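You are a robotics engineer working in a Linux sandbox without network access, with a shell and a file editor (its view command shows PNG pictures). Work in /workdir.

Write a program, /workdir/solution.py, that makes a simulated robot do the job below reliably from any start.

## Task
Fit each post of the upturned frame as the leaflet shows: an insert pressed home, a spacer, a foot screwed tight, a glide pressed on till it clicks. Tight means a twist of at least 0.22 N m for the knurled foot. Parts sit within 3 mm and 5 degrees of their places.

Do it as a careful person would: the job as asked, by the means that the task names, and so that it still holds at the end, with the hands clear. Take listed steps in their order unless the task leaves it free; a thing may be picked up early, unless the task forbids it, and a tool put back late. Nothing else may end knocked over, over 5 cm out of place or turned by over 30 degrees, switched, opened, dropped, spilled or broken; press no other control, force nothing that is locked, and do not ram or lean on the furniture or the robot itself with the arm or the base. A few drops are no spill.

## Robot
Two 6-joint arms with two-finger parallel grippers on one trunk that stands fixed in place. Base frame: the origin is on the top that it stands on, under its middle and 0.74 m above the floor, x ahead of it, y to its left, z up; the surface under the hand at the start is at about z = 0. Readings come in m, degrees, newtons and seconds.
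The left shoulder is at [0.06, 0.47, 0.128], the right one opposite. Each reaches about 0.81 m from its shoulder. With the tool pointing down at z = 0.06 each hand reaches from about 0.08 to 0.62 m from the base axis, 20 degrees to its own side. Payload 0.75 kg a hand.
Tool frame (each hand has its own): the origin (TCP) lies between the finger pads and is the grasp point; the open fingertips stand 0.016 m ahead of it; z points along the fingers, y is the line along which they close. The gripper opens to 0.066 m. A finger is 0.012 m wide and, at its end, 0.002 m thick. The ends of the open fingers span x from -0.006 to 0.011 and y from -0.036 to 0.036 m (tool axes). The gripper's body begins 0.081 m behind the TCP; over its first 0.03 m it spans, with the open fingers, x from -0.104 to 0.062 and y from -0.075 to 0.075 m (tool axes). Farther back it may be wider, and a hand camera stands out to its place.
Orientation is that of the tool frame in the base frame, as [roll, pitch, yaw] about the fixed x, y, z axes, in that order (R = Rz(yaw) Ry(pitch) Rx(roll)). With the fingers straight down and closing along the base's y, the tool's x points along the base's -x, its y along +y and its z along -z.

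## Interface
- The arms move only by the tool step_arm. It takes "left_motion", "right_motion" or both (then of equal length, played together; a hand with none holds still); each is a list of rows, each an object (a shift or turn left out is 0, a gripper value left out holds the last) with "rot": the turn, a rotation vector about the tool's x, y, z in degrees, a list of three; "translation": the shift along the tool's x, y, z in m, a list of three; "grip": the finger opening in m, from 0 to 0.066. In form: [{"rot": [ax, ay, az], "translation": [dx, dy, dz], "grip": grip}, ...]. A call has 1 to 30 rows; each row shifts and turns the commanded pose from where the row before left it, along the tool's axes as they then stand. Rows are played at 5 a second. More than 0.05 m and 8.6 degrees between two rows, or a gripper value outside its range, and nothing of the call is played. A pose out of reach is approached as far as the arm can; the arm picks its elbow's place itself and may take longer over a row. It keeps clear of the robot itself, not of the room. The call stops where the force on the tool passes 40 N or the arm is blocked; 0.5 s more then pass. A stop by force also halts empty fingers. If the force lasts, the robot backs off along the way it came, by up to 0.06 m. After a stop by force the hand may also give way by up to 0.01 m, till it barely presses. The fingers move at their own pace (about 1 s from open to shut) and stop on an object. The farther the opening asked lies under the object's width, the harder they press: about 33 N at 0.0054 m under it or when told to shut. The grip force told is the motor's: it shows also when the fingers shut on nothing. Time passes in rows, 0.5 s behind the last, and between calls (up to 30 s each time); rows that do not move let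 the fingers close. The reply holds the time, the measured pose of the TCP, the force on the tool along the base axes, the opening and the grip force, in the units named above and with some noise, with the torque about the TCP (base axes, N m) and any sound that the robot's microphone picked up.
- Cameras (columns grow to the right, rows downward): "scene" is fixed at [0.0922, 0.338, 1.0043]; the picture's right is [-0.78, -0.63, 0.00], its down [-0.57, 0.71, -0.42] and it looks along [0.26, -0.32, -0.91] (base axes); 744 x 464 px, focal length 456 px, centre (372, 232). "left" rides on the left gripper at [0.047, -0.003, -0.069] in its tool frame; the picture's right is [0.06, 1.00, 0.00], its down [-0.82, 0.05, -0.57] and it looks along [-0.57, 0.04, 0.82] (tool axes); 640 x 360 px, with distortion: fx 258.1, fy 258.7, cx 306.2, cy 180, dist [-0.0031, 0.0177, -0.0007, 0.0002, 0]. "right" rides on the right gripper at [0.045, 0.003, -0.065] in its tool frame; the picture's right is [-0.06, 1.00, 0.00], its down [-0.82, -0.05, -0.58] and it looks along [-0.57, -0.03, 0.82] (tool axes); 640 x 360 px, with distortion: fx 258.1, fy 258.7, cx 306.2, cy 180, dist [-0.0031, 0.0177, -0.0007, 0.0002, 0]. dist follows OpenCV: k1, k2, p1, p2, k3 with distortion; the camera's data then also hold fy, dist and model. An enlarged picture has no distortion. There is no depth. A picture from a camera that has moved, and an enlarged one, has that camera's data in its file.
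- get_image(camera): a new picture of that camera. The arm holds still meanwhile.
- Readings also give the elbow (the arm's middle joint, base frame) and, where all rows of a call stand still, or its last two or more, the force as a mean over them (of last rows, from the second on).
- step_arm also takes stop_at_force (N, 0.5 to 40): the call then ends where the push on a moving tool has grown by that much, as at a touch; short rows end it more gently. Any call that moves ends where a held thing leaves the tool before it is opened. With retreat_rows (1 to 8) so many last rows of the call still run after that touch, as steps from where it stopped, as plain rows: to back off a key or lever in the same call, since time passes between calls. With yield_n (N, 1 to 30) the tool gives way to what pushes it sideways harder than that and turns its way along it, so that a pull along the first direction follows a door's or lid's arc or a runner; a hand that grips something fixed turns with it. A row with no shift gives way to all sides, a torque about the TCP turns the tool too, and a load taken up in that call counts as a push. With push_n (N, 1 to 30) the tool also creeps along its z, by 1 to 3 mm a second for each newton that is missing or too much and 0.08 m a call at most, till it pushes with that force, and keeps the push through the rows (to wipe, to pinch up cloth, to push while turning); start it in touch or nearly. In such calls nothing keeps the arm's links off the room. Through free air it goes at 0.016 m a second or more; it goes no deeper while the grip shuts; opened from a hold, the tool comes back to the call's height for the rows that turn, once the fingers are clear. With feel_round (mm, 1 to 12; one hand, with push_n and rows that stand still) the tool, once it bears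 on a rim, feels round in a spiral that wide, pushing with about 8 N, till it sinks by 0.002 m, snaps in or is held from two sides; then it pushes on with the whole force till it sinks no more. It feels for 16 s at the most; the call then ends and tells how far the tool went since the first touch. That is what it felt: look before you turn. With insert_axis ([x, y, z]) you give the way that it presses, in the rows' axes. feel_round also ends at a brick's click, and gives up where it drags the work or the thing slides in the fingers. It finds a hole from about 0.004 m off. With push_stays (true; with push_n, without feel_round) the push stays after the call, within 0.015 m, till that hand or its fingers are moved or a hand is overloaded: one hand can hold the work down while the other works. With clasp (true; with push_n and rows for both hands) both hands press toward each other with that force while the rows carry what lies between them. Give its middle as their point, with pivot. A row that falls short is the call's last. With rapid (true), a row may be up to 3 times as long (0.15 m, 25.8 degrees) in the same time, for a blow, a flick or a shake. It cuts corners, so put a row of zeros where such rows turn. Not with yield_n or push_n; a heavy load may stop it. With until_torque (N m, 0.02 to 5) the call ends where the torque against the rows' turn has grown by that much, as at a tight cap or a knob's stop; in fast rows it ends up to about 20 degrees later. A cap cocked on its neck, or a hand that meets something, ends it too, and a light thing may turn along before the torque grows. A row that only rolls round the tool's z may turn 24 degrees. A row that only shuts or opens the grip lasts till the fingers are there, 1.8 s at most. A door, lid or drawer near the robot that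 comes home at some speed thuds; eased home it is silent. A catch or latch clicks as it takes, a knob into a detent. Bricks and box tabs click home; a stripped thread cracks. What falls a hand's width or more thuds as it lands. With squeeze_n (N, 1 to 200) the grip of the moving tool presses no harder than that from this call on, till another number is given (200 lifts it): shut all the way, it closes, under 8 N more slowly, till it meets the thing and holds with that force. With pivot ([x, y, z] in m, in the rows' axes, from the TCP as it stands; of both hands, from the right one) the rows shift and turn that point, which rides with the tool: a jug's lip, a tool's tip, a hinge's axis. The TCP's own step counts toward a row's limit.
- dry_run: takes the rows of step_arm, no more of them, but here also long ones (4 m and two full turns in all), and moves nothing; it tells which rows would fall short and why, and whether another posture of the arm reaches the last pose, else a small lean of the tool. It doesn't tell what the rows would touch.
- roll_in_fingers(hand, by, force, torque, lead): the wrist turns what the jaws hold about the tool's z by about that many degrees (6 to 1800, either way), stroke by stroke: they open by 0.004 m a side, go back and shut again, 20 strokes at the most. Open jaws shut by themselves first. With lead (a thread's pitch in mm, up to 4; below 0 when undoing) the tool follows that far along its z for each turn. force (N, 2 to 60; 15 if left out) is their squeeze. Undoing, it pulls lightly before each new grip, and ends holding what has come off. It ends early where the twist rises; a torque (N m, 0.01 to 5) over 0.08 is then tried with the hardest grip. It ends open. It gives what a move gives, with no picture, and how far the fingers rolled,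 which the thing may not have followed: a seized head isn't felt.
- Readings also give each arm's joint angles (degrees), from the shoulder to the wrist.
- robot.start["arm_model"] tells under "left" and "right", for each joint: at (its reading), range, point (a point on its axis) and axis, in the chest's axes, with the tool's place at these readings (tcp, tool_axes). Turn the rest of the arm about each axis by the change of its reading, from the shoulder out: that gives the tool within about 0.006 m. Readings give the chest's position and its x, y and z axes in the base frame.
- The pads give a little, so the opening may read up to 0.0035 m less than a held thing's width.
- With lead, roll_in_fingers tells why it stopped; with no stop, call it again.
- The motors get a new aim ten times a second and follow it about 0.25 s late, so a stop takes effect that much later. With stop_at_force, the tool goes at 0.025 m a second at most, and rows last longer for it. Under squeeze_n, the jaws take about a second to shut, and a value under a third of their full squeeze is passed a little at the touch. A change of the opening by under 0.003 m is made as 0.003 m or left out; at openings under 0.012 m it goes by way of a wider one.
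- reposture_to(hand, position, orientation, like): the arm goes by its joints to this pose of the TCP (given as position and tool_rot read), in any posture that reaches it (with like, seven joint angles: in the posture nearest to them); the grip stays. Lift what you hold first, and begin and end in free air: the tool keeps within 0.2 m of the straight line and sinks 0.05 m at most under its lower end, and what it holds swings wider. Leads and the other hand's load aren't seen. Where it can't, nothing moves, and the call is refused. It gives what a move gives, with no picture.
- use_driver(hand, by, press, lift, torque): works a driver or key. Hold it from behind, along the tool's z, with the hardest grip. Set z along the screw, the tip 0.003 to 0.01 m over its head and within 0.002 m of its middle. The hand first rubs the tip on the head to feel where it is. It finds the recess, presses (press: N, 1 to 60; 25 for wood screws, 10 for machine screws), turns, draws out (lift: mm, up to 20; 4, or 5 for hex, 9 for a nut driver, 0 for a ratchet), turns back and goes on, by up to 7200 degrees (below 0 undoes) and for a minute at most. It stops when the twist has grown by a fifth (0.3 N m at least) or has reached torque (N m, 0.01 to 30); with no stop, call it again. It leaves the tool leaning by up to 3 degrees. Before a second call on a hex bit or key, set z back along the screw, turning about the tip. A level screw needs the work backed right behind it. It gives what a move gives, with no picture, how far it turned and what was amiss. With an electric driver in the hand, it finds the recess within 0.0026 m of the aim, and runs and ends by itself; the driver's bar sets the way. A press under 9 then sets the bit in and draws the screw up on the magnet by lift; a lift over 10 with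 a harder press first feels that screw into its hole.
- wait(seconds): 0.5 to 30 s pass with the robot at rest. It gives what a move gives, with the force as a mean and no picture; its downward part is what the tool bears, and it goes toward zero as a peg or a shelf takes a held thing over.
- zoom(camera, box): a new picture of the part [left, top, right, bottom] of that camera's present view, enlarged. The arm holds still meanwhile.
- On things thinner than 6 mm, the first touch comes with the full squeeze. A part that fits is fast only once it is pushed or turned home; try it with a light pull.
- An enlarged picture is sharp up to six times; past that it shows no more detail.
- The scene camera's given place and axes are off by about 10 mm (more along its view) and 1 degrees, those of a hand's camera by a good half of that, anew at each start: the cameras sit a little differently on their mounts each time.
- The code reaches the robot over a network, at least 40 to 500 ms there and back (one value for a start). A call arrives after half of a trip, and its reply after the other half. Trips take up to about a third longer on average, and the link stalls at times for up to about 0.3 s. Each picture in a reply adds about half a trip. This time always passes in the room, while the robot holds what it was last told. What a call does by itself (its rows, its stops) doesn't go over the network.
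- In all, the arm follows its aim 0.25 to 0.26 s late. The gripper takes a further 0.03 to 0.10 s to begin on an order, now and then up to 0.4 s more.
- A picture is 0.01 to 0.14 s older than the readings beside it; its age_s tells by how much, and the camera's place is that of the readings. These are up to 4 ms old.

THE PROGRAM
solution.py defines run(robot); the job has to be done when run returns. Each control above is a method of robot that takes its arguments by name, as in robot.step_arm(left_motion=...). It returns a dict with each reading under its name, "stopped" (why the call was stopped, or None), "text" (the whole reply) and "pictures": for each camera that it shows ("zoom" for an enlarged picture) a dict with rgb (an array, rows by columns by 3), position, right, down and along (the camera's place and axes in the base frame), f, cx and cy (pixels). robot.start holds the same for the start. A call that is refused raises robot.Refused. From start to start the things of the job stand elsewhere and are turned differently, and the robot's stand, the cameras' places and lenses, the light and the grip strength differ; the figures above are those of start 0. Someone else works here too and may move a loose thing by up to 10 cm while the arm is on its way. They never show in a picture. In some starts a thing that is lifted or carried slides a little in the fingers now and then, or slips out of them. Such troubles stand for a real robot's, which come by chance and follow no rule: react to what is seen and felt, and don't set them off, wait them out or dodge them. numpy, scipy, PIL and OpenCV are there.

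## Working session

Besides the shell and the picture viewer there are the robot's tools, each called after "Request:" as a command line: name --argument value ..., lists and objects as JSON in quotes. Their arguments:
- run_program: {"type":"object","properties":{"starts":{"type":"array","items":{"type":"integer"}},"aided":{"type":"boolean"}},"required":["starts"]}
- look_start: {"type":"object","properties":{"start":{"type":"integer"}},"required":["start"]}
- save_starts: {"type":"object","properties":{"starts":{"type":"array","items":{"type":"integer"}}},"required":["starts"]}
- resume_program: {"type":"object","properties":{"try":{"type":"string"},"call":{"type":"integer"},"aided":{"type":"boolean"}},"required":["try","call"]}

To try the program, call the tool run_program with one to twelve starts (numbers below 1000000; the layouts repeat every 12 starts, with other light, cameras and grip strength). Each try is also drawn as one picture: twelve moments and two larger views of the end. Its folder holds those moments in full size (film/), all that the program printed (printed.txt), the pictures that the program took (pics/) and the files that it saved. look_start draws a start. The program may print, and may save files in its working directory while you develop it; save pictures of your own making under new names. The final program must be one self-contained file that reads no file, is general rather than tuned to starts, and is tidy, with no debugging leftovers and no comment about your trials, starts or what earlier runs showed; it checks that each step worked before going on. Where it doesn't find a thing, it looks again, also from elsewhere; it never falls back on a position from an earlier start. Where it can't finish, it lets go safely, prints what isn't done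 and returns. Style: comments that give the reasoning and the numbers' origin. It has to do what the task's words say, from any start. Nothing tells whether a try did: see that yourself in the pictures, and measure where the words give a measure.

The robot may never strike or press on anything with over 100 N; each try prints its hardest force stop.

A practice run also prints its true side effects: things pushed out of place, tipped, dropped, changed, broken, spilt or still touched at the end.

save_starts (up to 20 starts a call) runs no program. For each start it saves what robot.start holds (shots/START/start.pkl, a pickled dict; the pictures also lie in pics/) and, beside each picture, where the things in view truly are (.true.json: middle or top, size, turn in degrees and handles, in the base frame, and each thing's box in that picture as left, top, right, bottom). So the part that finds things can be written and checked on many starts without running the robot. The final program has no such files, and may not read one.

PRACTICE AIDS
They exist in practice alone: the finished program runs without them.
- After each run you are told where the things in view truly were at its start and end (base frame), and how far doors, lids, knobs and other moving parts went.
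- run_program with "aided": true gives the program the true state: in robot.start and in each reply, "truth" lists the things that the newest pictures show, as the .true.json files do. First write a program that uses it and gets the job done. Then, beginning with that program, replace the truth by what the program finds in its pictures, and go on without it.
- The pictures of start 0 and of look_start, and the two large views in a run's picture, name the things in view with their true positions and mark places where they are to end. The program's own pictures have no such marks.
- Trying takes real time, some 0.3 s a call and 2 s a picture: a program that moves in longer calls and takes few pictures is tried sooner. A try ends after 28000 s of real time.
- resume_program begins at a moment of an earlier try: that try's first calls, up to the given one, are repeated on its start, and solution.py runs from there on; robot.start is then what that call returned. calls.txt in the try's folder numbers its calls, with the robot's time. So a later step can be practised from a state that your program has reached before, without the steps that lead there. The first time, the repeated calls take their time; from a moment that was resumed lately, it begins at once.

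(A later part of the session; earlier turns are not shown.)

View /tmp/w/a.png

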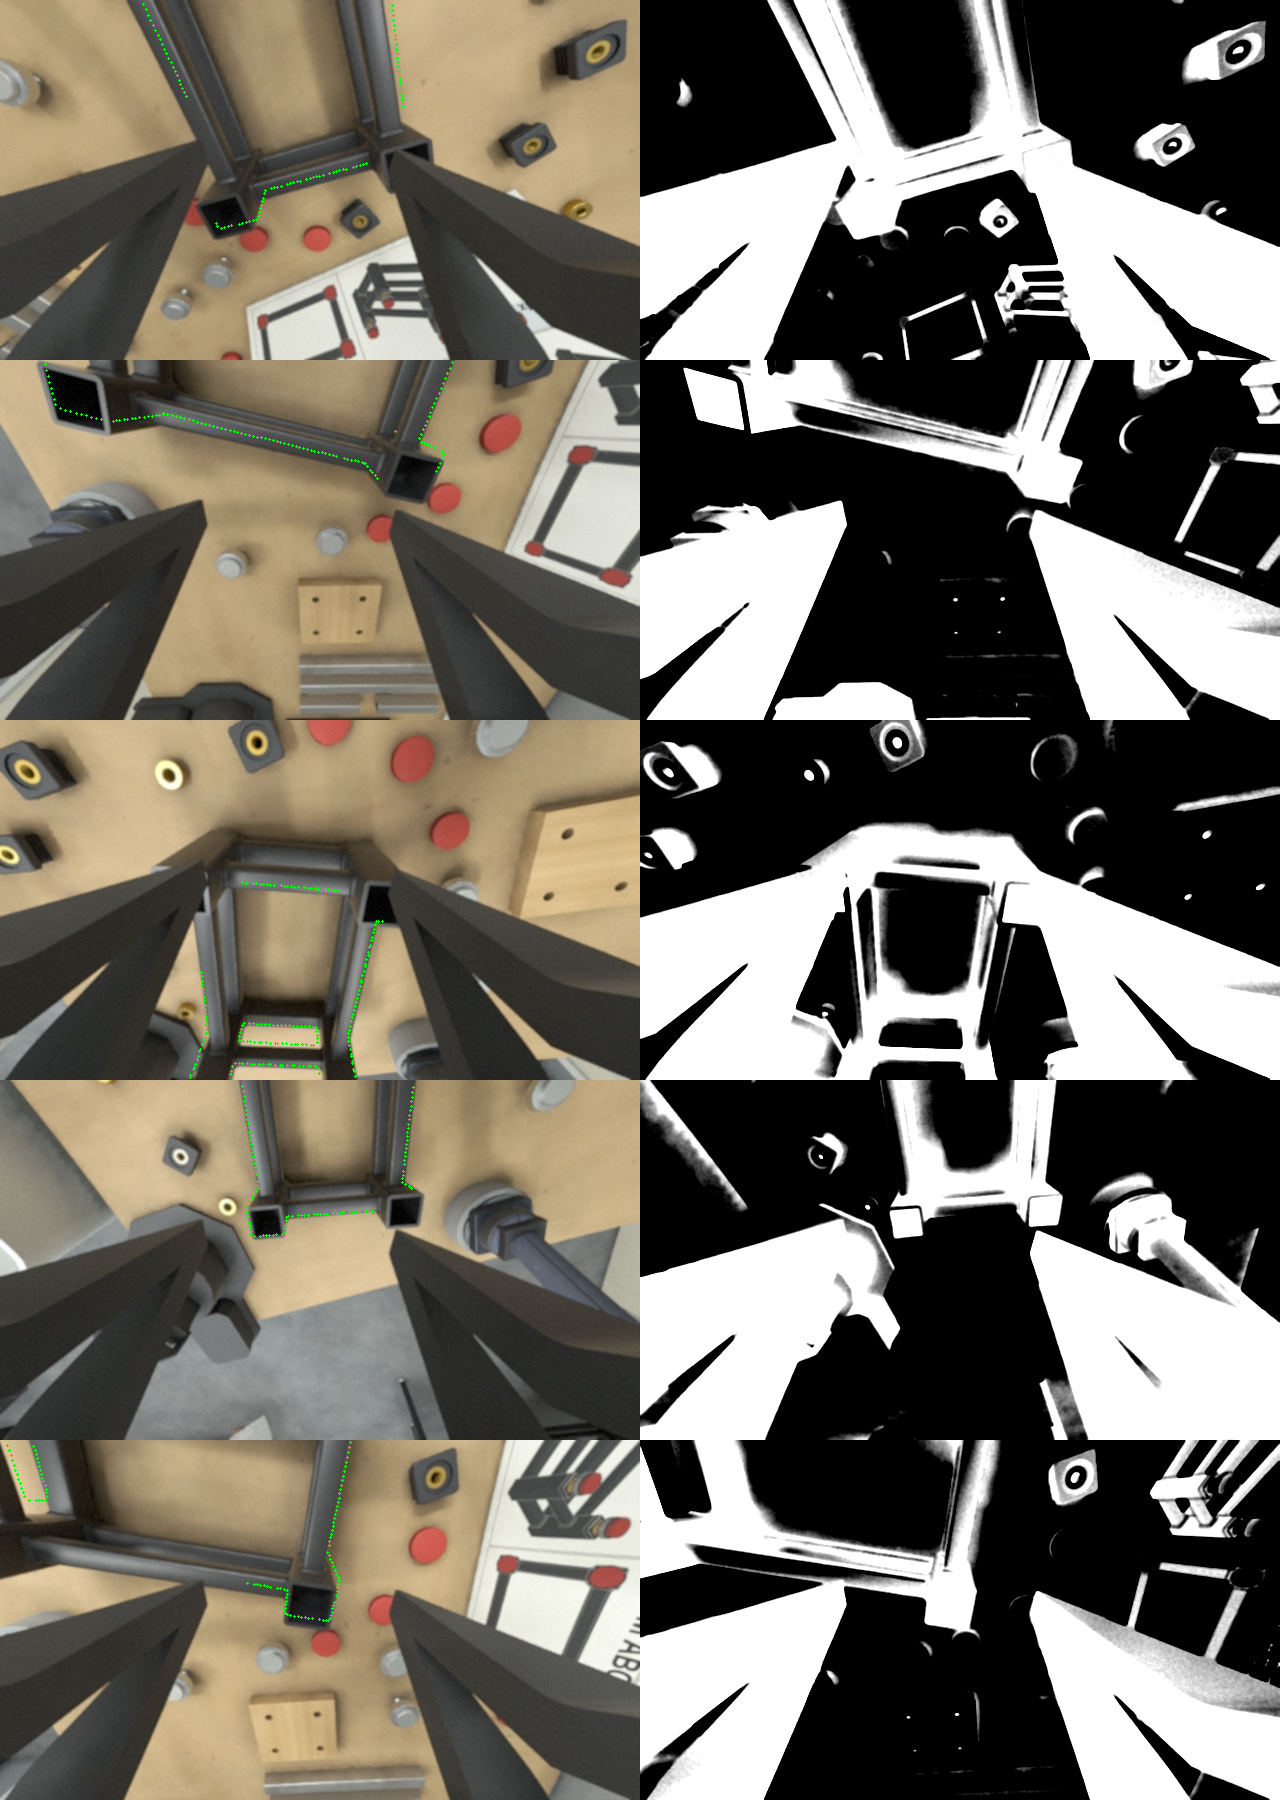

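```bash
cd /workdir; cat dev/src/80_job*; cat dev/e0.py; cat dev/build.py
```

```text
# ---------------------------------------------------------------------------
# The job
# ---------------------------------------------------------------------------

PITCH = 1.5 * MM       # of the feet's M10 thread; 4 turns take up the 6 mm that a foot stands proud
OFF_CENTRE = 2.5 * MM  # a part that is seen farther from its post's axis has missed its place
STEPS = 100            # the most steps for one kind of part; 12 are needed, the rest are for setbacks
TIGHT = 0.35           # N m; 0.22 are asked for, and the joints' friction blurs the reading by 0.1


class Post:
    """One of the frame's posts and the kinds of part on it.

    The newest part is `loose` until it has been seen to sit right and has been fastened. Till then
    it stands `proud` of its seat; `snapped` and `binds` tell what fastening it has shown so far.
    `worked` is the kind of part that may be fast on it, since it has been pressed or turned.
    """

    def __init__(self, room, at):
        self.room, self.at = room, at
        self.kinds, self.parts, self.worked = [], [], None
        self.settle()

    def settle(self):
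        self.proud, self.loose, self.snapped, self.binds = 0.0, False, False, False

    def seat(self, kind):
        return self.room.frame.pose @ self.at @ shift(z=kind.seat)

    def heights(self):
        return [(kind, kind.seat + self.proud * (kind is self.kinds[-1])) for kind in self.kinds]

    def has(self, kind):
        return kind in self.kinds and not (kind is self.kinds[-1] and self.loose)

    def add(self, kind):
        self.kinds.append(kind)
        self.proud, self.loose = kind.proud, True
        self.parts.append(Part(kind, shift(z=self.proud) @ self.seat(kind)))
        self.room.fitted.append(self.parts[-1])

    def lose_top(self):
        self.room.lost_at = self.seat(self.kinds.pop())[:3, 3]
        self.room.fitted.remove(self.parts.pop())
        self.settle()
        self.doubt_spacer()

    def doubt_spacer(self):
        """Nothing holds a spacer till its foot is on, so after a mishap it has to be looked at again."""
        self.loose |= self.kinds[-1:] == [SPACERS]


class Job:
    def __init__(self, robot):
        self.link = Link(robot)
        self.arms = [Arm(self.link, "left"), Arm(self.link, "right")]
        self.room = Room(self.arms)
        self.survey = Survey(self.room)
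        self.posts = [Post(self.room, at) for at in POST_PLACES]
        self.troubled = self.frame_in_doubt = False
        self.steps_left = dict.fromkeys(KINDS, STEPS)

    # -- Keeping track of the frame

    def update_frame(self, at):
        self.room.frame.pose = at
        for post in self.posts:
            post.parts = [Part(kind, at @ post.at @ shift(z=height)) for kind, height in post.heights()]
        self.room.fitted = [part for post in self.posts for part in post.parts]

    def sight_post(self, view, post, blockers=()):
        """The foot of a post as a near view shows it, by the frame and what is fast on it."""
        shape, blockers = FRAME, list(blockers)
        for each in self.posts:
            for (kind, height), part in zip(each.heights(), each.parts):
                # Until its foot is tight, a spacer can lie 2 mm aside on the rim of its recess.
                if each.has(FEET if kind is SPACERS else kind):
                    shape = shape.joined(kind.shape, each.at @ shift(z=height))
                else:
                    blockers.append(part)
        frame = self.room.frame.pose
        top = frame @ post.at @ shift(z=POST_TOP)
        fit = sight(view, Thing(shape, frame), top, spread((3, 3, 1), (0.3, 0.3, 1)),
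                    spread((6, 6, 1), (0.3, 0.3, 2)), blockers, good=0.78)
        P('  post',self.link.robot.n,round(fit.quality,2),fit.count,(to_vector(inverse(top)@fit.pose@inverse(frame)@top)*[1e3,1e3,1e3,57,57,57]).round(1)) #D
        if fit.quality < 0.5:
            self.frame_in_doubt = True
            raise Trouble("the frame is not where it was")
        top = place(fit.pose @ post.at, [0, 0, POST_TOP])
        upright = shift(*top[:2]) @ turn_z(heading(fit.pose[:, 0]))
        self.update_frame(upright @ inverse(post.at))
        return shift(z=top[2] - POST_TOP) @ upright

    # -- Getting a part into the right hand

    def choose(self, kind, posts):
        """The post to serve next, the way to take a part for it (None if there is none), and the part."""
        room = self.room
        parts = [part for part in room.loose if part.kind is kind]
        outs = [ways_by_hold(room, kind, post.seat(kind), STANDING_HOLDS, post.parts) for post in posts]
        ins = [ways_to_take(room, part) for part in parts]
        least = [min((way.cost for way in out.values()), default=0) for out in outs]

        def plan(taking, out, cheapest):
            # A hold that does not suit the post means setting the part down once on the way.
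            totals = [(way.cost + (out[key].cost if key in out else 50 + cheapest), way) for key, way in taking.items()]
            return min(totals, key=lambda total: total[0], default=(1000, None))

        plans = [[plan(taking, out, cheapest) for taking in ins] for out, cheapest in zip(outs, least)]
        pairs = [pair for pair in zip(*linear_sum_assignment([[cost for cost, _ in row] for row in plans]))
                 if plans[pair[0]][pair[1]][1]]
        P(' choose',[[round(c) for c,_ in row] for row in plans],[round(min((w.cost for w in o.values()),default=-1)) for o in outs]) #D
        if not pairs:
            return None, None, parts[0]
        # The most awkward post comes first, while the others are still low.
        row, column = max(pairs, key=lambda pair: least[pair[0]])
        return posts[row], plans[row][column][1], parts[column]

    def ferry_places(self, load, post):
        """Ways to put a load on the bare table, best where a hand that reaches the post can take it."""
        room, kind = self.room, load.kind
        onward = ways_by_hold(room, kind, post.seat(kind), STANDING_HOLDS, post.parts) if post else {}
        arms = [load.arm] + [min(onward.values(), key=lambda way: way.cost).arm] if onward else [load.arm]
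        found, dead_end = [], 1000
        for spot in itertools.islice(self.survey.free_spots(arms), 40):
            for azimuth in kind.azimuths(load.lean)[::3]:
                at = kind.resting(spot, load.lean, azimuth)
                way = best_way(room, load.arm, kind, at, load.hold)
                if way:
                    costs = [out.cost + again.cost for (arm, _), out in onward.items()
                             for again in [best_way(room, arm, kind, at, out.hold)] if again]
                    found.append((way.cost + min(costs, default=dead_end if onward else 0), way, at))
            if sum(cost < dead_end for cost, _, _ in found) >= 8:
                break
        return [(way, at) for _, way, at in sorted(found, key=lambda entry: entry[0])]

    def set_down(self, load, post=None):
        """Put a load down on a spot that a last look shows to be bare."""
        arm, kind, room, bad_spots = load.arm, load.kind, self.room, self.survey.bad_spots
        for way, at in self.ferry_places(load, post):
            spot = level(0, place(at, kind.middle)[:2])
            if any(np.linalg.norm(spot - other) < 20 * MM for other in bad_spots):
                continue
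            bad_spots.append(spot)
            # From straight above, the load would hide the spot.
            looks = [look_joints(arm, way.tool @ shift(y=aside), 70 * MM) for aside in (55 * MM, -55 * MM)]
            room.travel(arm, next((joints for joints in looks if joints is not None and joints[2] > 28 * DEG
                                   and room.clearance(arm, [joints], OPEN, load=load)[0] > 10 * MM), way.look))
            view = load.sight()
            P('  spot',(at[:2,3]*1e3).round(),round(way.cost),round(clutter(view, spot, [load.part()]),3)) #D
            if clutter(view, spot, [load.part()]) < TIDY:
                break
        else:
            # What has barred those spots may have gone by the next try.
            bad_spots.clear()
            raise Trouble(f"no place was found to set the {kind.name} down")
        tool = nearest_tool(kind, at, load.hold, way.tool)
        room.travel(arm, way.look)
        arm.go(shift(z=30 * MM) @ tool)
        arm.come_down_to(shift(z=3 * MM) @ tool, 1.3 * MM)
        arm.go(shift(z=-1.5 * MM) @ tool, pace=0.07)
        room.lost_at = bad_spots.pop()
        release(arm, way)
        part = find_part(room, [arm.look()], kind, spot, 25 * MM, contrast=0.2)
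        if part is None:
            raise Trouble(f"the {kind.name} has not stayed where it was set down")
        P('  stood',((part.pose[:3,3]-at[:3,3])*1e3).round(1),round(lean(part.pose)/DEG,1)) #D
        room.loose.append(part)

    # -- Fitting

    def wiggle(self, arm):
        """Rub a held part round lightly in a spiral, out to 2 mm and back, so that it drops in."""
        centre = arm.tool_at(arm.goal)
        centre = shift(z=max(0, arm.miss(centre)[2] - 2.5 * MM)) @ centre
        angles = np.linspace(0, 8 * np.pi, 41)
        radii = 2 * MM * np.sin(angles / 8)
        arm.go(*[shift(radius * np.cos(angle), radius * np.sin(angle)) @ centre
                 for radius, angle in zip(radii, angles)])

    def lower(self, load, way, post, strict):
        """Bring a load down into its place on a post, as far as it goes freely; tells if it went in."""
        arm, kind = load.arm, load.kind
        self.room.travel(arm, way.look)
        view = load.sight()
        seat = self.sight_post(view, post, [load.part()]) @ shift(z=kind.seat)
        tool = nearest_tool(kind, seat, load.hold, way.tool)
        if has_strayed(way, tool, 6 * DEG):
            return False
        arm.go(shift(z=kind.travel + 12 * MM) @ tool, pace=0.5)
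        arm.come_down_to(shift(z=kind.travel + 2.5 * MM) @ tool, 0.5 * MM, tries=6, depth_counts=0.25)
        P('  over',self.link.robot.n,(arm.miss(tool)*1e3).round(1)) #D
        # Where the fingertips would meet the post first, the part falls the rest of the way.
        low = max(kind.proud, headroom(tool, kind.ledge + 0.5 * MM))
        self.link.heard = ""
        if not arm.sink_to(shift(z=low) @ tool):
            P('  in',(arm.miss(tool)*1e3).round(1),arm.reading('ft_force')) #D
            self.wiggle(arm)
            arm.sink_to(shift(z=low) @ tool)
        P('  down',round(low*1e3,1),(arm.miss(tool)*1e3).round(1),arm.reading('ft_force')) #D
        # A part that has missed its opening is still at the height where it should have engaged.
        if strict and arm.miss(tool)[2] > (low + kind.travel) / 2:
            arm.back_off()
            return False
        return True

    def put_on(self, load, post):
        """Put a load onto a post; tells if that could be done as it is held."""
        arm, kind, room = load.arm, load.kind, self.room
        for attempt in range(3):
            way = best_way(room, arm, kind, post.seat(kind), load.hold, post.parts)
            if way is None:
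                break
            try:
                # A spacer's recess has only 0.4 mm of play. If it stays on the rim, its foot seats it.
                went_in = self.lower(load, way, post, strict=kind is not SPACERS or attempt == 0)
            except Trouble:
                if load.is_held():
                    room.balked.append(way.tool)
                # This part may have slipped out onto the post, or have met one that did so before.
                if distance(arm.tool, post.seat(kind)) < 0.15:
                    post.add(kind)
                raise
            if went_in:
                post.add(kind)
                post.snapped = self.link.has_snapped()
                post.worked = kind if post.snapped else None
                release(arm, way)
                return True
            room.balked.append(way.tool)
        post.doubt_spacer()
        return False

    def inspect(self, view, post):
        """A post's newest part as it lies there (None if it is not made out), and whether that is askew."""
        kind = post.kinds[-1]
        seat = self.sight_post(view, post) @ shift(z=kind.seat)
        part = Part(kind, shift(z=post.proud) @ seat)
        about = part.pose @ shift(*kind.middle)
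        # One view cannot tell higher from nearer, except for a part that is centred on its post.
        fit = sight(view, part, about, spread((0.1, 0.1, 3), (0.3, 0.3, 0.5)), spread((0.1, 0.1, 6), (0.3, 0.3, 0.5)))
        free = sight(view, part, about, spread((2, 2, 2), (4, 4, 3)), spread((6, 6, 4), (12, 12, 10)))
        P('  top',self.link.robot.n,kind.name,*[(round(f.quality,2),round(colour_match(view, kind, f.pose, contrast=0),2),(np.r_[place(f.pose,kind.middle)-place(seat,kind.middle),lean(f.pose)/DEG*1e-3]*1e3).round(1).tolist()) for f in (fit,free)],tr(self.link.robot,post)) #D
        if free.quality > fit.quality + 0.15:
            fit = free
        part.pose = fit.pose
        offset = part.middle - place(seat, kind.middle)
        # What lies under a missing part has like edges, but another colour. An insert is as dark as
        # its post, except for its brass bush.
        match = (1 - sample(darkness(view), view.project(place(part.pose, BUSH))).mean() if kind is INSERTS
                 else colour_match(view, kind, part.pose, contrast=0))
        P('  match',round(float(match),2)) #D
        if fit.quality < 0.5 or match < 0.55 or offset[2] < -6 * MM:
            return None, True
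        post.proud = max(offset[2], 0)
        return part, np.linalg.norm(offset[:2]) > OFF_CENTRE or lean(part.pose) > 12 * DEG

    def attend(self, post):
        """Fasten the part that lies on a post; if it does not sit right, put it back on the table."""
        kind = post.kinds[-1]
        ways = ways_by_hold(self.room, kind, post.seat(kind), STANDING_HOLDS, post.parts)
        if not ways:
            raise Trouble(f"no hand can get at the {kind.name} on its post")
        way = min(ways.values(), key=lambda way: way.cost)
        way.arm.grip(kind.width + PLAY)
        self.room.travel(way.arm, way.look)
        part, askew = self.inspect(way.arm.look(), post)
        if askew or post.binds and kind is not FEET and post.proud > kind.proud + 3 * MM:
            # On the table it is seen afresh; it may be upside down.
            self.set_down(self.take_back(post, way, part) if part else self.feel_for(post, way), post)
            return
        if kind is FEET:
            self.screw(post)
        elif kind is not SPACERS and not post.snapped:
            self.push_home(post, way, part)
        post.settle()

    def take_back(self, post, way, part):
        """Take a part that is seen to sit wrong off its post."""
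        tool = shift(*part.middle - place(post.seat(part.kind), part.kind.middle)) @ way.tool
        self.room.balked.append(way.tool)
        try:
            return pick_up(way, part, shift(z=headroom(tool, part.kind.ledge + 2 * MM)) @ tool)
        finally:
            if way.arm.load:
                post.lose_top()

    def feel_for(self, post, way):
        """Take whatever lies on a post: a part that has toppled there is not made out, but can be felt."""
        part = Part(post.kinds[-1], post.seat(post.kinds[-1]))
        post.lose_top()
        if post.worked is part.kind:
            # Should it be there after all, a pull would lift the frame. It is next looked for from elsewhere.
            self.room.balked.append(way.tool)
            raise Trouble(f"the {part.kind.name} is not seen on its post")
        top = max([POST_TOP] + [kind.seat + kind.height for kind in post.kinds])
        return pick_up(way, part, shift(z=headroom(way.tool, top + 4 * MM)) @ way.tool, any_width=True)

    def push_home(self, post, way, part):
        """Press a part from above with the fingertips, harder and harder, until it is heard to snap in."""
        arm, kind, post.worked = way.arm, part.kind, part.kind
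        # So far apart, the tips bear on the floor of an insert's recess, either side of its thread.
        arm.grip(15 * MM)
        top = place(part.pose, [0, 0, kind.height - 3 * MM * (kind is INSERTS)])
        corners = place(way.tool, TIP_CORNERS)
        # Of tilted tips, only the lower corners touch.
        lowest = corners[:, 2].min()
        touch = np.average(corners, axis=0, weights=np.exp((lowest - corners[:, 2]) / (3 * MM)))
        tool = shift(*top - [*touch[:2], lowest]) @ way.tool
        arm.go(shift(z=25 * MM) @ tool)
        arm.come_down_to(shift(z=6 * MM) @ tool, 1 * MM)
        self.link.heard = ""
        arm.sink_to(shift(z=kind.proud - max(post.proud, kind.proud)) @ tool)
        for _ in range(10):
            # Push fits take up to 25 N, the reading includes some friction, and the robot stops at 40 N.
            felt = np.linalg.norm(arm.reading("ft_force"))
            if self.link.has_snapped() or felt > 34:
                break
            # A joint that sticks and then slips makes the force jump, so the steps stay small.
            arm.press(arm.pressing + min(36 - felt, 6 if felt > 12 else 10))
            P('   press',round(arm.pressing),arm.reading('ft_force'),(arm.miss(arm.tool_at(arm.goal))*1e3).round(1)) #D
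            if not arm.pressing:
                break
        arm.press(0)
        post.snapped = self.link.has_snapped()
        arm.back_off()
        arm.grip(kind.width + PLAY)
        arm.follow([way.look], 0.6)
        _, askew = self.inspect(arm.look(), post)
        # If it stays silent twice, it may have gone home earlier, which its height tells.
        if askew or not (post.snapped or post.binds and post.proud < kind.proud / 2):
            post.binds, post.snapped = True, False
            self.room.balked.append(way.tool)
            raise Trouble(f"the {kind.name} does not snap in")

    def sweep(self, post):
        """The arm, hold and range of spins (from the highest) for the best strokes round a foot."""
        options, seat = [], post.seat(FEET)
        for arm, angle in itertools.product(self.arms, np.array([0, 12, 18, 24, 30, 38]) * DEG):
            # Upright, the foot's axis goes on the wrist's, so that no other joint has to move.
            hold = hold_for(FEET, angle, 2 * MM) if angle else shift(-FINGERTIP[0]) @ hold_for(FEET, 0, 3 * MM)
            arc = []
            for spin in np.arange(360, -360, -10) * DEG:
                tool = tool_for(seat, hold, spin)
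                low, high = arm.joints_for(tool), arm.joints_for(shift(z=FEET.proud + 8 * MM) @ tool)
                if (low is None or high is None or abs(low[3]) > 50 * DEG
                        or self.room.clearance(arm, [low], FEET.width + PLAY, post.parts)[0] < 8 * MM):
                    arc = []
                    continue
                if arc and np.abs(low - arc[-1][1]).max() > 25 * DEG:
                    arc = []
                # Upright, only the wrist turns. Tilted, the whole arm swings and strays from the circle.
                arc = (arc + [(spin, low, high)])[-10 if angle else -19:]
                spins, lows, highs = map(np.array, zip(*arc))
                middle, joints = tool_for(seat, hold, spins[len(arc) // 2]), lows[len(arc) // 2]
                look = look_joints(arm, middle, 70 * MM)
                above = arm.joints_for(shift(z=FEET.proud + 20 * MM) @ middle, spare=4.5 * DEG)
                if len(arc) > 4 and look is not None and above is not None:
                    # Long strokes count most; the rest is as for putting a part down.
                    cost = (200 / len(arc) + angle / DEG / 4 + abs(joints[3]) / DEG / 3 + abs(joints[5]) / DEG / 40
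                            + max(0, 30 - highs[:, 2].min() / DEG) / 2)
                    options.append((Way(arm, hold, middle, look, cost), spins))
        if not options:
            raise Trouble("no hand can get round the foot to turn it")
        return min(options, key=lambda option: option[0].cost)

    def screw(self, post):
        """Turn a foot clockwise, stroke by stroke, until it twice resists with the torque asked for."""
        way, spins = self.sweep(post)
        arm, middle = way.arm, len(spins) // 2
        arm.grip(FEET.width + PLAY)
        self.room.travel(arm, way.look)
        foot, _ = self.inspect(arm.look(), post)
        # Where this view does not make the foot out, the one before it has.
        foot, post.worked = foot or post.parts[-1], FEET
        seat = shift(*foot.middle[:2], foot.pose[2, 3] - post.proud) @ pose(post.seat(FEET)[:3, :3])
        P(' screw',arm.side,round((np.pi-lean(way.hold))/DEG),len(spins),round(way.cost)) #D

        def tool(index):
            return tool_for(shift(z=post.proud) @ seat, way.hold, spins[index])

        def swing(first, last, **options):
            if not arm.sure:
                arm.reset_aim()
            step = 1 if last > first else -1
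            return arm.go(*map(tool, range(first, last + step, step)), **options)

        arm.go(shift(z=20 * MM) @ tool(middle))
        arm.come_down_to(tool(middle), 1 * MM)
        turned, resisted, reached = 0.0, 0, middle
        if post.binds:
            # A thread that has started askew is freed by turning it back.
            swing(reached, len(spins) - 1, pace=1.2)
            grasp(arm, post.parts[-1])
            swing(len(spins) - 1, 0, pace=0.6)
            arm.grip(FEET.width + PLAY)
            reached = 0
        while resisted < 2:
            if turned > 2 * np.pi * (FEET.proud / PITCH + 2):
                break
            swing(reached, 0, pace=1.2)
            P('   at',(arm.miss(tool(0))*1e3).round(1)) #D
            if np.linalg.norm(arm.miss(tool(0))[:2]) > 2.5 * MM:
                arm.come_down_to(tool(0), 1.5 * MM)
            # The stop comes 0.25 s late, so fast strokes get a grip that slips before a thread strips.
            closing = resisted or 2 * np.pi * post.proud / PITCH < spins[0] - spins[-1] + 30 * DEG
            grasp(arm, post.parts[-1], None if closing else 15)
            before = arm.tool
            reply = swing(0, len(spins) - 1, pace=0.3 if closing else 1.0, until_torque=TIGHT)
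            stroke = (heading(before[:, 1]) - heading(arm.tool[:, 1]) + np.pi / 2) % (2 * np.pi) - np.pi / 2
            P('   stroke',self.link.robot.n,round(stroke/DEG),round((turned+stroke)/DEG),(arm.miss(tool(-1))*1e3).round(1),arm.reading('ft_force'),arm.reading('torque')) #D
            arm.grip(FEET.width + PLAY)
            turned += stroke
            post.proud = max(post.proud - PITCH * stroke / (2 * np.pi), 0)
            reached = int(np.clip(stroke / (10 * DEG), 0, len(spins) - 1))
            resisted = 0 if not reply["stopped"] else resisted + 1 if stroke < 25 * DEG else 1
        swing(reached, middle, pace=1.2)
        arm.go(shift(z=20 * MM) @ tool(middle))
        arm.follow([way.look], 0.6)
        if self.inspect(arm.look(), post)[0] is None:
            raise Trouble("the foot is not seen on its post")
        post.binds = post.proud > 1.2 * MM
        if post.binds:
            raise Trouble(f"the foot stays {post.proud / MM:.1f} mm above its seat")
        if resisted < 2:
            raise Trouble("the foot turns on without getting tight")

    # -- The order of work

    def step(self, kind, posts):
        """Do the next thing that brings the posts nearer to having their parts of a kind."""
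        for post in posts:
            if kind in post.kinds:
                self.attend(post)
                return
        if not any(part.kind is kind for part in self.room.loose):
            self.survey.search(kind)
        post, way, part = self.choose(kind, posts)
        if way is None:
            nudge(self.room, part)
            return
        load = take(self.room, way, part)
        if load.lean:
            load = hand_over(self.room, load)
        if not self.put_on(load, post):
            self.set_down(load, post)

    def recover(self):
        """After trouble: get both hands empty and clear, and find the frame again if need be."""
        for arm in self.arms:
            if arm.load and not arm.load.is_held():
                self.room.lost_at, arm.load = arm.tool[:3, 3], None
            if not arm.parked:
                for post in self.posts:
                    if np.linalg.norm((arm.tool - post.seat(SPACERS))[:2, 3]) < 0.1 and arm.tool[2, 3] > POST_TOP:
                        post.doubt_spacer()
                if not arm.load:
                    arm.grip(min(max(arm.opening + 8 * MM, 30 * MM), OPEN))
                arm.back_off()
        if self.frame_in_doubt:
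            self.update_frame(self.survey.find_frame_again())
            self.frame_in_doubt = False
        for arm in self.arms:
            if arm.load:
                self.set_down(arm.load)
        self.troubled = False

    def next_task(self):
        """The earliest kind of part that some posts are ready for and still lack, and those posts."""
        for number, kind in enumerate(KINDS):
            posts = [post for post in self.posts if all(map(post.has, KINDS[:number])) and not post.has(kind)]
            if posts and self.steps_left[kind] > 0:
                return kind, posts
        return None

    def fit_all(self):
        """Work through the leaflet's steps, and go back to one whose part has come off again."""
        for kind, posts in iter(self.next_task, None):
            self.steps_left[kind] -= 1
            try:
                if self.troubled:
                    self.recover()
                else:
                    self.step(kind, posts)
                    CK(self) #D
            except Trouble as trouble:
                print(f"Setback: {trouble}.")
                P('TROUBLE',self.link.robot.n,trouble) #D
                self.troubled = True
                if isinstance(trouble, NotFound):
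                    # What is nowhere on the table may have landed on a post, so those are looked at.
                    self.steps_left[kind] -= STEPS // 5
                    for post in posts:
                        post.add(kind)

    def work(self):
        self.survey.explore()
        for kind in KINDS:
            find_parts(self.room, kind, self.survey.views, self.survey.views, 4)
        P(self.link.robot.n,'survey',len(self.survey.views),''.join(p.kind.name[0] for p in self.room.loose)); CK(self); ST0(self) #D
        self.fit_all()

    def finish(self):
        """Get both hands empty and clear, whatever has happened, and tell what is not done."""
        self.frame_in_doubt = False
        for action in [self.recover] * 2 + [functools.partial(self.room.park, arm) for arm in self.arms]:
            try:
                action()
            except Trouble as trouble:
                print(f"While clearing the hands: {trouble}.")
        for number, post in enumerate(self.posts, 1):
            missing = [kind.name for kind in KINDS if not post.has(kind)]
            if missing:
                print(f"Not done on post {number}: {', '.join(missing)}.")


def run(robot):
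    robot=Rec(robot) #D
    job = Job(robot)
    try:
        job.work()
    except Exception as trouble:
        print(f"Giving up: {trouble}.")
        P(traceback.format_exc()) #D
    job.finish()
    P('end',robot.n,job.link.readings.get('time'),round(time.time()-robot.t0),round(time.process_time()),__import__('resource').getrusage(0).ru_maxrss//1000) #D

import sys,glob,re
src=''.join(open(f).read() for f in sorted(glob.glob('/workdir/dev/src/*.py')))
if len(sys.argv)>1: src+=open('/workdir/dev/rec.py').read()+''.join(open(f).read() for f in sys.argv[1:])
else: src=''.join(l for l in src.splitlines(True) if not l.rstrip().endswith('#D'))
open('/workdir/solution.py','w').write(src); compile(src,'solution.py','exec')
```

```bash
cd /workdir; cat dev/src/50_room*
```

```text
# ---------------------------------------------------------------------------
# Keeping clear
# ---------------------------------------------------------------------------

CLUTTER_TOP = 45 * MM    # nothing that lies about on the table (tubes, block, parts) is higher
BODY_MARGIN = 5 * MM     # the hand's body is known less well than its fingertips
FOREARM_RADIUS, UPPER_ARM_RADIUS = 35 * MM, 55 * MM

# Spheres (x, y, z, radius in mm, tool frame) round crossbar, cameras, motor and wrist.
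HAND_BODY = np.array([(x, y, -96, 19) for x in (-9, 9) for y in (-58, -29, 0, 29, 58)]
                     + [(-88, 0, -108, 31), (-50, 0, -118, 22), (49, 0, -80, 18),
                        (-6, 0, -120, 36), (0, 0, -160, 32)]) * MM


def finger_spheres(opening):
    """Spheres round the two wedge-shaped fingers."""
    spheres = []
    for back in (1, 8, 17, 28, 40, 54, 74):
        radius = 1 + 0.235 * min(back, 60)
        low, high = max(-2 - 0.44 * back, -27), min(9 + 0.3 * back, 25)
        spheres += [(x, side * (opening / 2 / MM + radius), 16 - back, radius)
                    for x in np.linspace(low + radius, high - radius, 3) for side in (1, -1)]
    return np.array(spheres) * MM


def box(x_range, y_range, top):
    """An upright box on the table, as an obstacle; sizes in m."""
    (x0, x1), (y0, y1) = x_range, y_range
    solid = Prism((x1 - x0) / 2 / MM, (y1 - y0) / 2 / MM, 1, -100, top / MM)
    return Thing(Shape([solid]), shift((x0 + x1) / 2, (y0 + y1) / 2))


# About how far each joint moves the hand's outermost parts per radian.
JOINT_LEVERS = np.array([0.5, 0.5, 0.35, 0.2, 0.2, 0.12])


def detours():
    """Joint offsets for two via points: none, higher and higher arches, then swerves at random."""
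    # Leaning the upper arm back lifts the hand and never takes it out of reach.
    lift = np.array([0, -1, 0, 0, 0, 0])
    for lifts in sorted(itertools.product((0, 6, 12, 20, 30, 42), repeat=2), key=sum):
        yield np.outer(lifts, lift) * DEG
    random = np.random.default_rng(0)
    for size in np.linspace(10, 35, 400) * DEG:
        yield size * (lift + random.normal(size=(2, 6)) * [0.4, 0.5, 0.7, 0.2, 0.6, 0.7])


class Room:
    """What is known to stand on the table, and ways round it."""

    def __init__(self, arms):
        self.arms = arms
        # The robot refuses to bring a hand nearer to an arm's base than this; the sizes are from dry_run.
        mount = Shape([disc(109, 0, 45), disc(98, 0, 80), disc(82, 0, 105), disc(64, 0, 155)])
        self.robot = [Thing(Shape([disc(50, 0, 900)]), np.eye(4))]
        self.robot += [Thing(mount, shift(*arm.shoulder[:2])) for arm in arms]
        self.bases = [Thing(POLE, np.eye(4))] + [Thing(ARM_BASE, shift(*arm.shoulder[:2])) for arm in arms]
        # Until frame and leaflets are found, all the space that they might take up is avoided.
        self.unexplored = [box((-1, 1), (-1, 1), 0.15), box((0.49, 1), (-1, 1), 0.28)]
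        self.frame, self.leaflet, self.blocks = None, [], []
        self.loose, self.fitted = [], []
        # Tool poses at which a grasp has failed, and the place where a part last went missing.
        self.balked, self.lost_at = [], None
        # Where something looked like a foot from afar, but not from near by.
        self.false_feet = []

    def tall_things(self):
        """What can hide a part in a picture."""
        return ([self.frame] if self.frame else []) + self.leaflet + self.fitted + self.bases

    def everything(self):
        return self.unexplored + self.tall_things() + self.blocks + self.loose

    def floor(self, spot):
        """The height of what lies under a spot: the frame, the block or the table."""
        above = np.r_[spot[:2], 1]
        return max(0, *(1 - thing.shape.entry(place(inverse(thing.pose), above), -UP[None])[0]
                        for thing in [self.frame] + self.blocks))

    def clearance(self, arm, path, opening, ignore=(), load=None):
        """For each joint vector, how far the arm (with a load) is from everything."""
        fingers = finger_spheres(opening)
        if load:
            fingers = np.vstack([fingers, load.spheres()])
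        hand = np.vstack([fingers, HAND_BODY])
        radii = np.r_[hand[:, 3], np.full(6, FOREARM_RADIUS)]

        def centres_at(joints):
            elbow, wrist, tool = arm.links(joints)
            return np.vstack([place(tool, hand[:, :3]), np.linspace(wrist, elbow, 6)])

        centres = np.array([centres_at(joints + arm.errors[:6]) for joints in path]) + arm.errors[6:9]
        is_body = np.arange(len(radii)) >= len(fingers)
        gaps = np.where(is_body, centres[..., 2] - CLUTTER_TOP / 2, np.inf)
        for thing in self.everything():
            if thing not in ignore:
                gaps = np.minimum(gaps, thing.gap(centres))
        gaps -= is_body * BODY_MARGIN
        # The robot keeps clear of itself by its own readings, so those count here.
        centres = np.array([centres_at(joints) for joints in path])
        for thing in self.robot:
            gaps = np.minimum(gaps, thing.gap(centres))
        upper = unit(centres[:, -1:] - arm.shoulder)
        reach = centres[:, :len(hand)] - arm.shoulder
        aside = reach - upper * np.maximum((reach * upper).sum(axis=2, keepdims=True), 0)
        gaps[:, :len(hand)] = np.minimum(gaps[:, :len(hand)], np.linalg.norm(aside, axis=2) - UPPER_ARM_RADIUS)
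        return (gaps - radii).min(axis=1)

    def route(self, arm, goal):
        """Joint vectors that lead to the goal with room to spare."""
        start, opening = arm.joints, arm.opening
        ends = self.clearance(arm, [start, goal], opening, load=arm.load)
        tips = [place(arm.tool_at(joints), FINGERTIP)[2] for joints in (start, goal)]
        for detour in detours():
            vias = np.clip([start, goal] + detour, *(arm.limits + np.array([6, -6]) * DEG).T)
            corners = [start, *vias, goal]
            path = np.vstack([np.linspace(a, b, int(np.abs(b - a) @ JOINT_LEVERS / (20 * MM)) + 2)
                              for a, b in zip(corners, corners[1:])])
            # The tool trails and sags on the way, so it needs 25 mm, and less only near its ends.
            along = np.r_[0, np.cumsum(np.abs(np.diff(path, axis=0)) @ JOINT_LEVERS)]
            needed = np.minimum(25 * MM, np.minimum(ends[0] + along / 8, ends[1] + (along[-1] - along) / 8))
            heights = np.array([place(arm.tool_at(joints), FINGERTIP)[2] for joints in path])
            if (vias[:, [2, 4]].min() > 10 * DEG and heights.min() > min(2 * CLUTTER_TOP, *tips) - 3 * MM
                    and arm.outreach(path).min() > min(60 * MM, *arm.outreach(path[[0, -1]])) - 3 * MM
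                    and np.all(self.clearance(arm, path, opening, load=arm.load) > needed - 3 * MM)):
                return [*vias, goal]
        raise Trouble(f"the {arm.side} hand has no free way")

    def travel(self, arm, goal):
        """Take an arm to joint angles; the other one makes way first."""
        for other in self.arms:
            if other is not arm and not other.parked:
                self.park(other)
        self.move(arm, goal)

    def move(self, arm, goal):
        arm.reset_aim()
        arm.parked = False
        stopped = arm.follow(self.route(arm, goal))["stopped"]
        if stopped:
            raise Trouble(f"the {arm.side} arm was stopped on its way: {stopped}")

    def park(self, arm):
        """Put the hand high up, ahead of its own shoulder and a little outward."""
        outward = np.sign(arm.shoulder[1]) * 12 * DEG
        spot = arm.shoulder[:2] + 0.28 * np.array([np.cos(outward), np.sin(outward)])
        self.move(arm, arm.joints_for(shift(*spot, 0.30) @ tool_attitude(outward, 15 * DEG)))
        arm.parked = True
```

```bash
cd /workdir; grep -H " survey " runs/0{18,20,23,24,25,26}_*/out.txt | sed 's#runs/##; s#/out.txt:# #' ; cat dev/rec.py
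```

```text
018_start10 43 survey 19 iiiissssffffgggg
018_start11 49 survey 22 iiissssffffgggg
018_start2 44 survey 19 iiiissssffffgggg
018_start3 56 survey 25 iiiissssffffgggg
018_start7 52 survey 23 iiissssffffgggg
018_start8 44 survey 20 iiiissssffffgggg
020_start10 68 survey 21 iiiissssffffgggg
020_start11 71 survey 22 iiissssffffgggg
020_start2 63 survey 19 iiiissssffffgggg
020_start3 85 survey 26 iiiissssffffgggg
020_start8 71 survey 22 iiiissssffffgggg
020_start9 65 survey 20 iiisssfffgggg
023_start0 62 survey 19 iiissssffffgggg
023_start1 83 survey 26 iiissssffffggg
023_start4 77 survey 23 iiiissssffffgggg
023_start5 71 survey 22 iiiissssffffgggg
023_start6 73 survey 22 iiisssffffgggg
023_start7 68 survey 21 iiissssffffgggg
024_start12 92 survey 28 iiissssffffgggg
024_start14 63 survey 19 iiissssffffgggg
024_start15 93 survey 28 iiiissssffffgggg
024_start17 65 survey 20 iiiissssffffgggg
024_start18 63 survey 19 iiiissssffffgggg
024_start28 65 survey 20 iiiissssffffgggg
025_start13 126 survey 28 iiissssffffgggg
025_start19 88 survey 20 iissssffffgggg
025_start20 82 survey 19 iiissssffffgggg
025_start21 94 survey 22 iissssffffgggg
025_start22 90 survey 21 iiiissssffffgggg
025_start23 96 survey 23 iiissssffffgggg
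026_start19 89 survey 21 iissssffffgggg
026_start24 90 survey 21 iiiissssffffgggg
026_start26 85 survey 20 iiissssffffgggg
026_start31 88 survey 21 iiissssffffgggg
026_start35 93 survey 22 iiiissssffffgggg

# ======================= DEV ONLY =======================
import pickle, time, sys, traceback, os
np.set_printoptions(precision=4,suppress=True,linewidth=170)
_out=None
def P(*a):
    global _out
    if _out is None: _out=open('out.txt','w')
    print(*a,file=_out,flush=True)
class Rec:
    def __init__(s,robot):
        s._r=robot; s.start=robot.start; s.Refused=robot.Refused; s.n=0; s.truth=robot.start.get('truth'); s.f=open('rec.pkl','wb'); s._put('start',{},robot.start); s.t0=time.time()
    def _put(s,name,kw,r):
        rec=dict(r); rec['pictures']={c:{a:b for a,b in p.items() if a!='rgb'} for c,p in r.get('pictures',{}).items()}
        pickle.dump((name,kw,rec),s.f); s.f.flush()
    def __getattr__(s,name):
        def f(**kw):
            s.n+=1
            try: r=getattr(s._r,name)(**kw)
            except s.Refused as e:
                s._put(name,kw,{'refused':str(e)}); raise
            if r.get('truth'): s.truth=r['truth']
            s._put(name,kw,r); return r
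        return f
def extra(r): return r['text'].split('chest axes')[1].split('\n',1)[-1].split(']]')[-1].replace('\n',' ')[:400]
KN={k.name:k for k in KINDS}
def _load(run):
    L=[]
    with open(run+'/rec.pkl','rb') as f:
        while True:
            try: L.append(pickle.load(f))
            except EOFError: break
    import glob
    fs=sorted([f for f in glob.glob(run+'/pics/*.png') if not f.split('/')[-1].startswith('000_')],key=lambda f:int(f.split('/')[-1].split('_')[0])); j=0
    for i,(n,k,r) in enumerate(L):
        for c,p in r.get('pictures',{}).items():
            if i==0: p['file']=f'{run}/pics/000_{c}.png'
            else: p['file']=fs[j]; j+=1
    return L
def _pic(p): return dict(p,rgb=cv2.imread(p['file'])[:,:,::-1].copy())
def CK(job):
    room=job.room; rb=job.arms[0].link.robot
    with open('ck.pkl','ab') as f:
        pickle.dump(dict(n=rb.n,origin=getattr(job,'origin',os.getcwd()),errors=[a.errors for a in job.arms],frame=room.frame.pose,leaflet=room.leaflet[0].pose,
            loose=[(p.kind.name,p.pose) for p in room.loose],posts=[[k.name for k in p.kinds] for p in job.posts],proud=[p.proud for p in job.posts],flags=[(p.loose,p.snapped,p.binds) for p in job.posts],parked=[a.parked for a in job.arms]),f)
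    P('CK',rb.n)
def RESUME(robot,run,n):
    run='/workdir/runs/'+run; ck=None
    with open(run+'/ck.pkl','rb') as f:
        while True:
            try: c=pickle.load(f)
            except EOFError: break
            if c['n']<=n: ck=c
    L=_load(ck['origin']); now=robot.start; robot.n=n
    robot.start=dict(L[0][2]); robot.start['pictures']={c:_pic(p) for c,p in robot.start['pictures'].items()}
    job=Job(robot); job.origin=ck['origin']; room=job.room; link=job.arms[0].link
    for a,e,pk in zip(job.arms,ck['errors'],ck['parked']): a.errors=e; a.calibrated=True; a.register(a.first_view); a.parked=pk
    for i,(nm,k,r) in enumerate(L[:52]):
        if 'left_position' in r: link.readings=r
        if nm=='get_image':
            a=job.arms[k['camera']=='right']; a.aim=np.zeros(6); job.survey.views.append(a.view(_pic(r['pictures'][k['camera']])))
    link.readings=now if 'left_position' in now else robot.wait(seconds=.5)
    for a in job.arms: a.aim=np.zeros(6); a.lose_aim()
    room.frame=Thing(FRAME,ck['frame']); job.survey.mark_leaflet(Thing(LEAFLET,ck['leaflet'])); room.blocks=[find_block(job.survey.views,room.tall_things())]
    room.loose=[Part(KN[k],at) for k,at in ck['loose']]
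    for p,ks in zip(job.posts,ck['posts']): p.kinds=[KN[k] for k in ks]
    for p,x in zip(job.posts,ck.get('proud',[0]*4)): p.proud=x
    for p,x in zip(job.posts,ck.get('flags',[])): p.loose,p.snapped,p.binds=x
    job.update_frame(room.frame.pose)
    return job
def tr(robot,post): 
    return [(t['name'].split()[-1][0],[round(c*1e3) for c in t['centre']],t.get('tilt')) for t in robot.truth or [] if t['centre'][2]>.05 and np.linalg.norm(np.array(t['centre'][:2])-post.seat(INSERTS)[:2,3])<.04]
def ST0(job): pickle.dump(dict(errors=[a.errors for a in job.arms],frame=job.room.frame.pose,leaflet=job.room.leaflet[0].pose),open('state.pkl','wb'))
```

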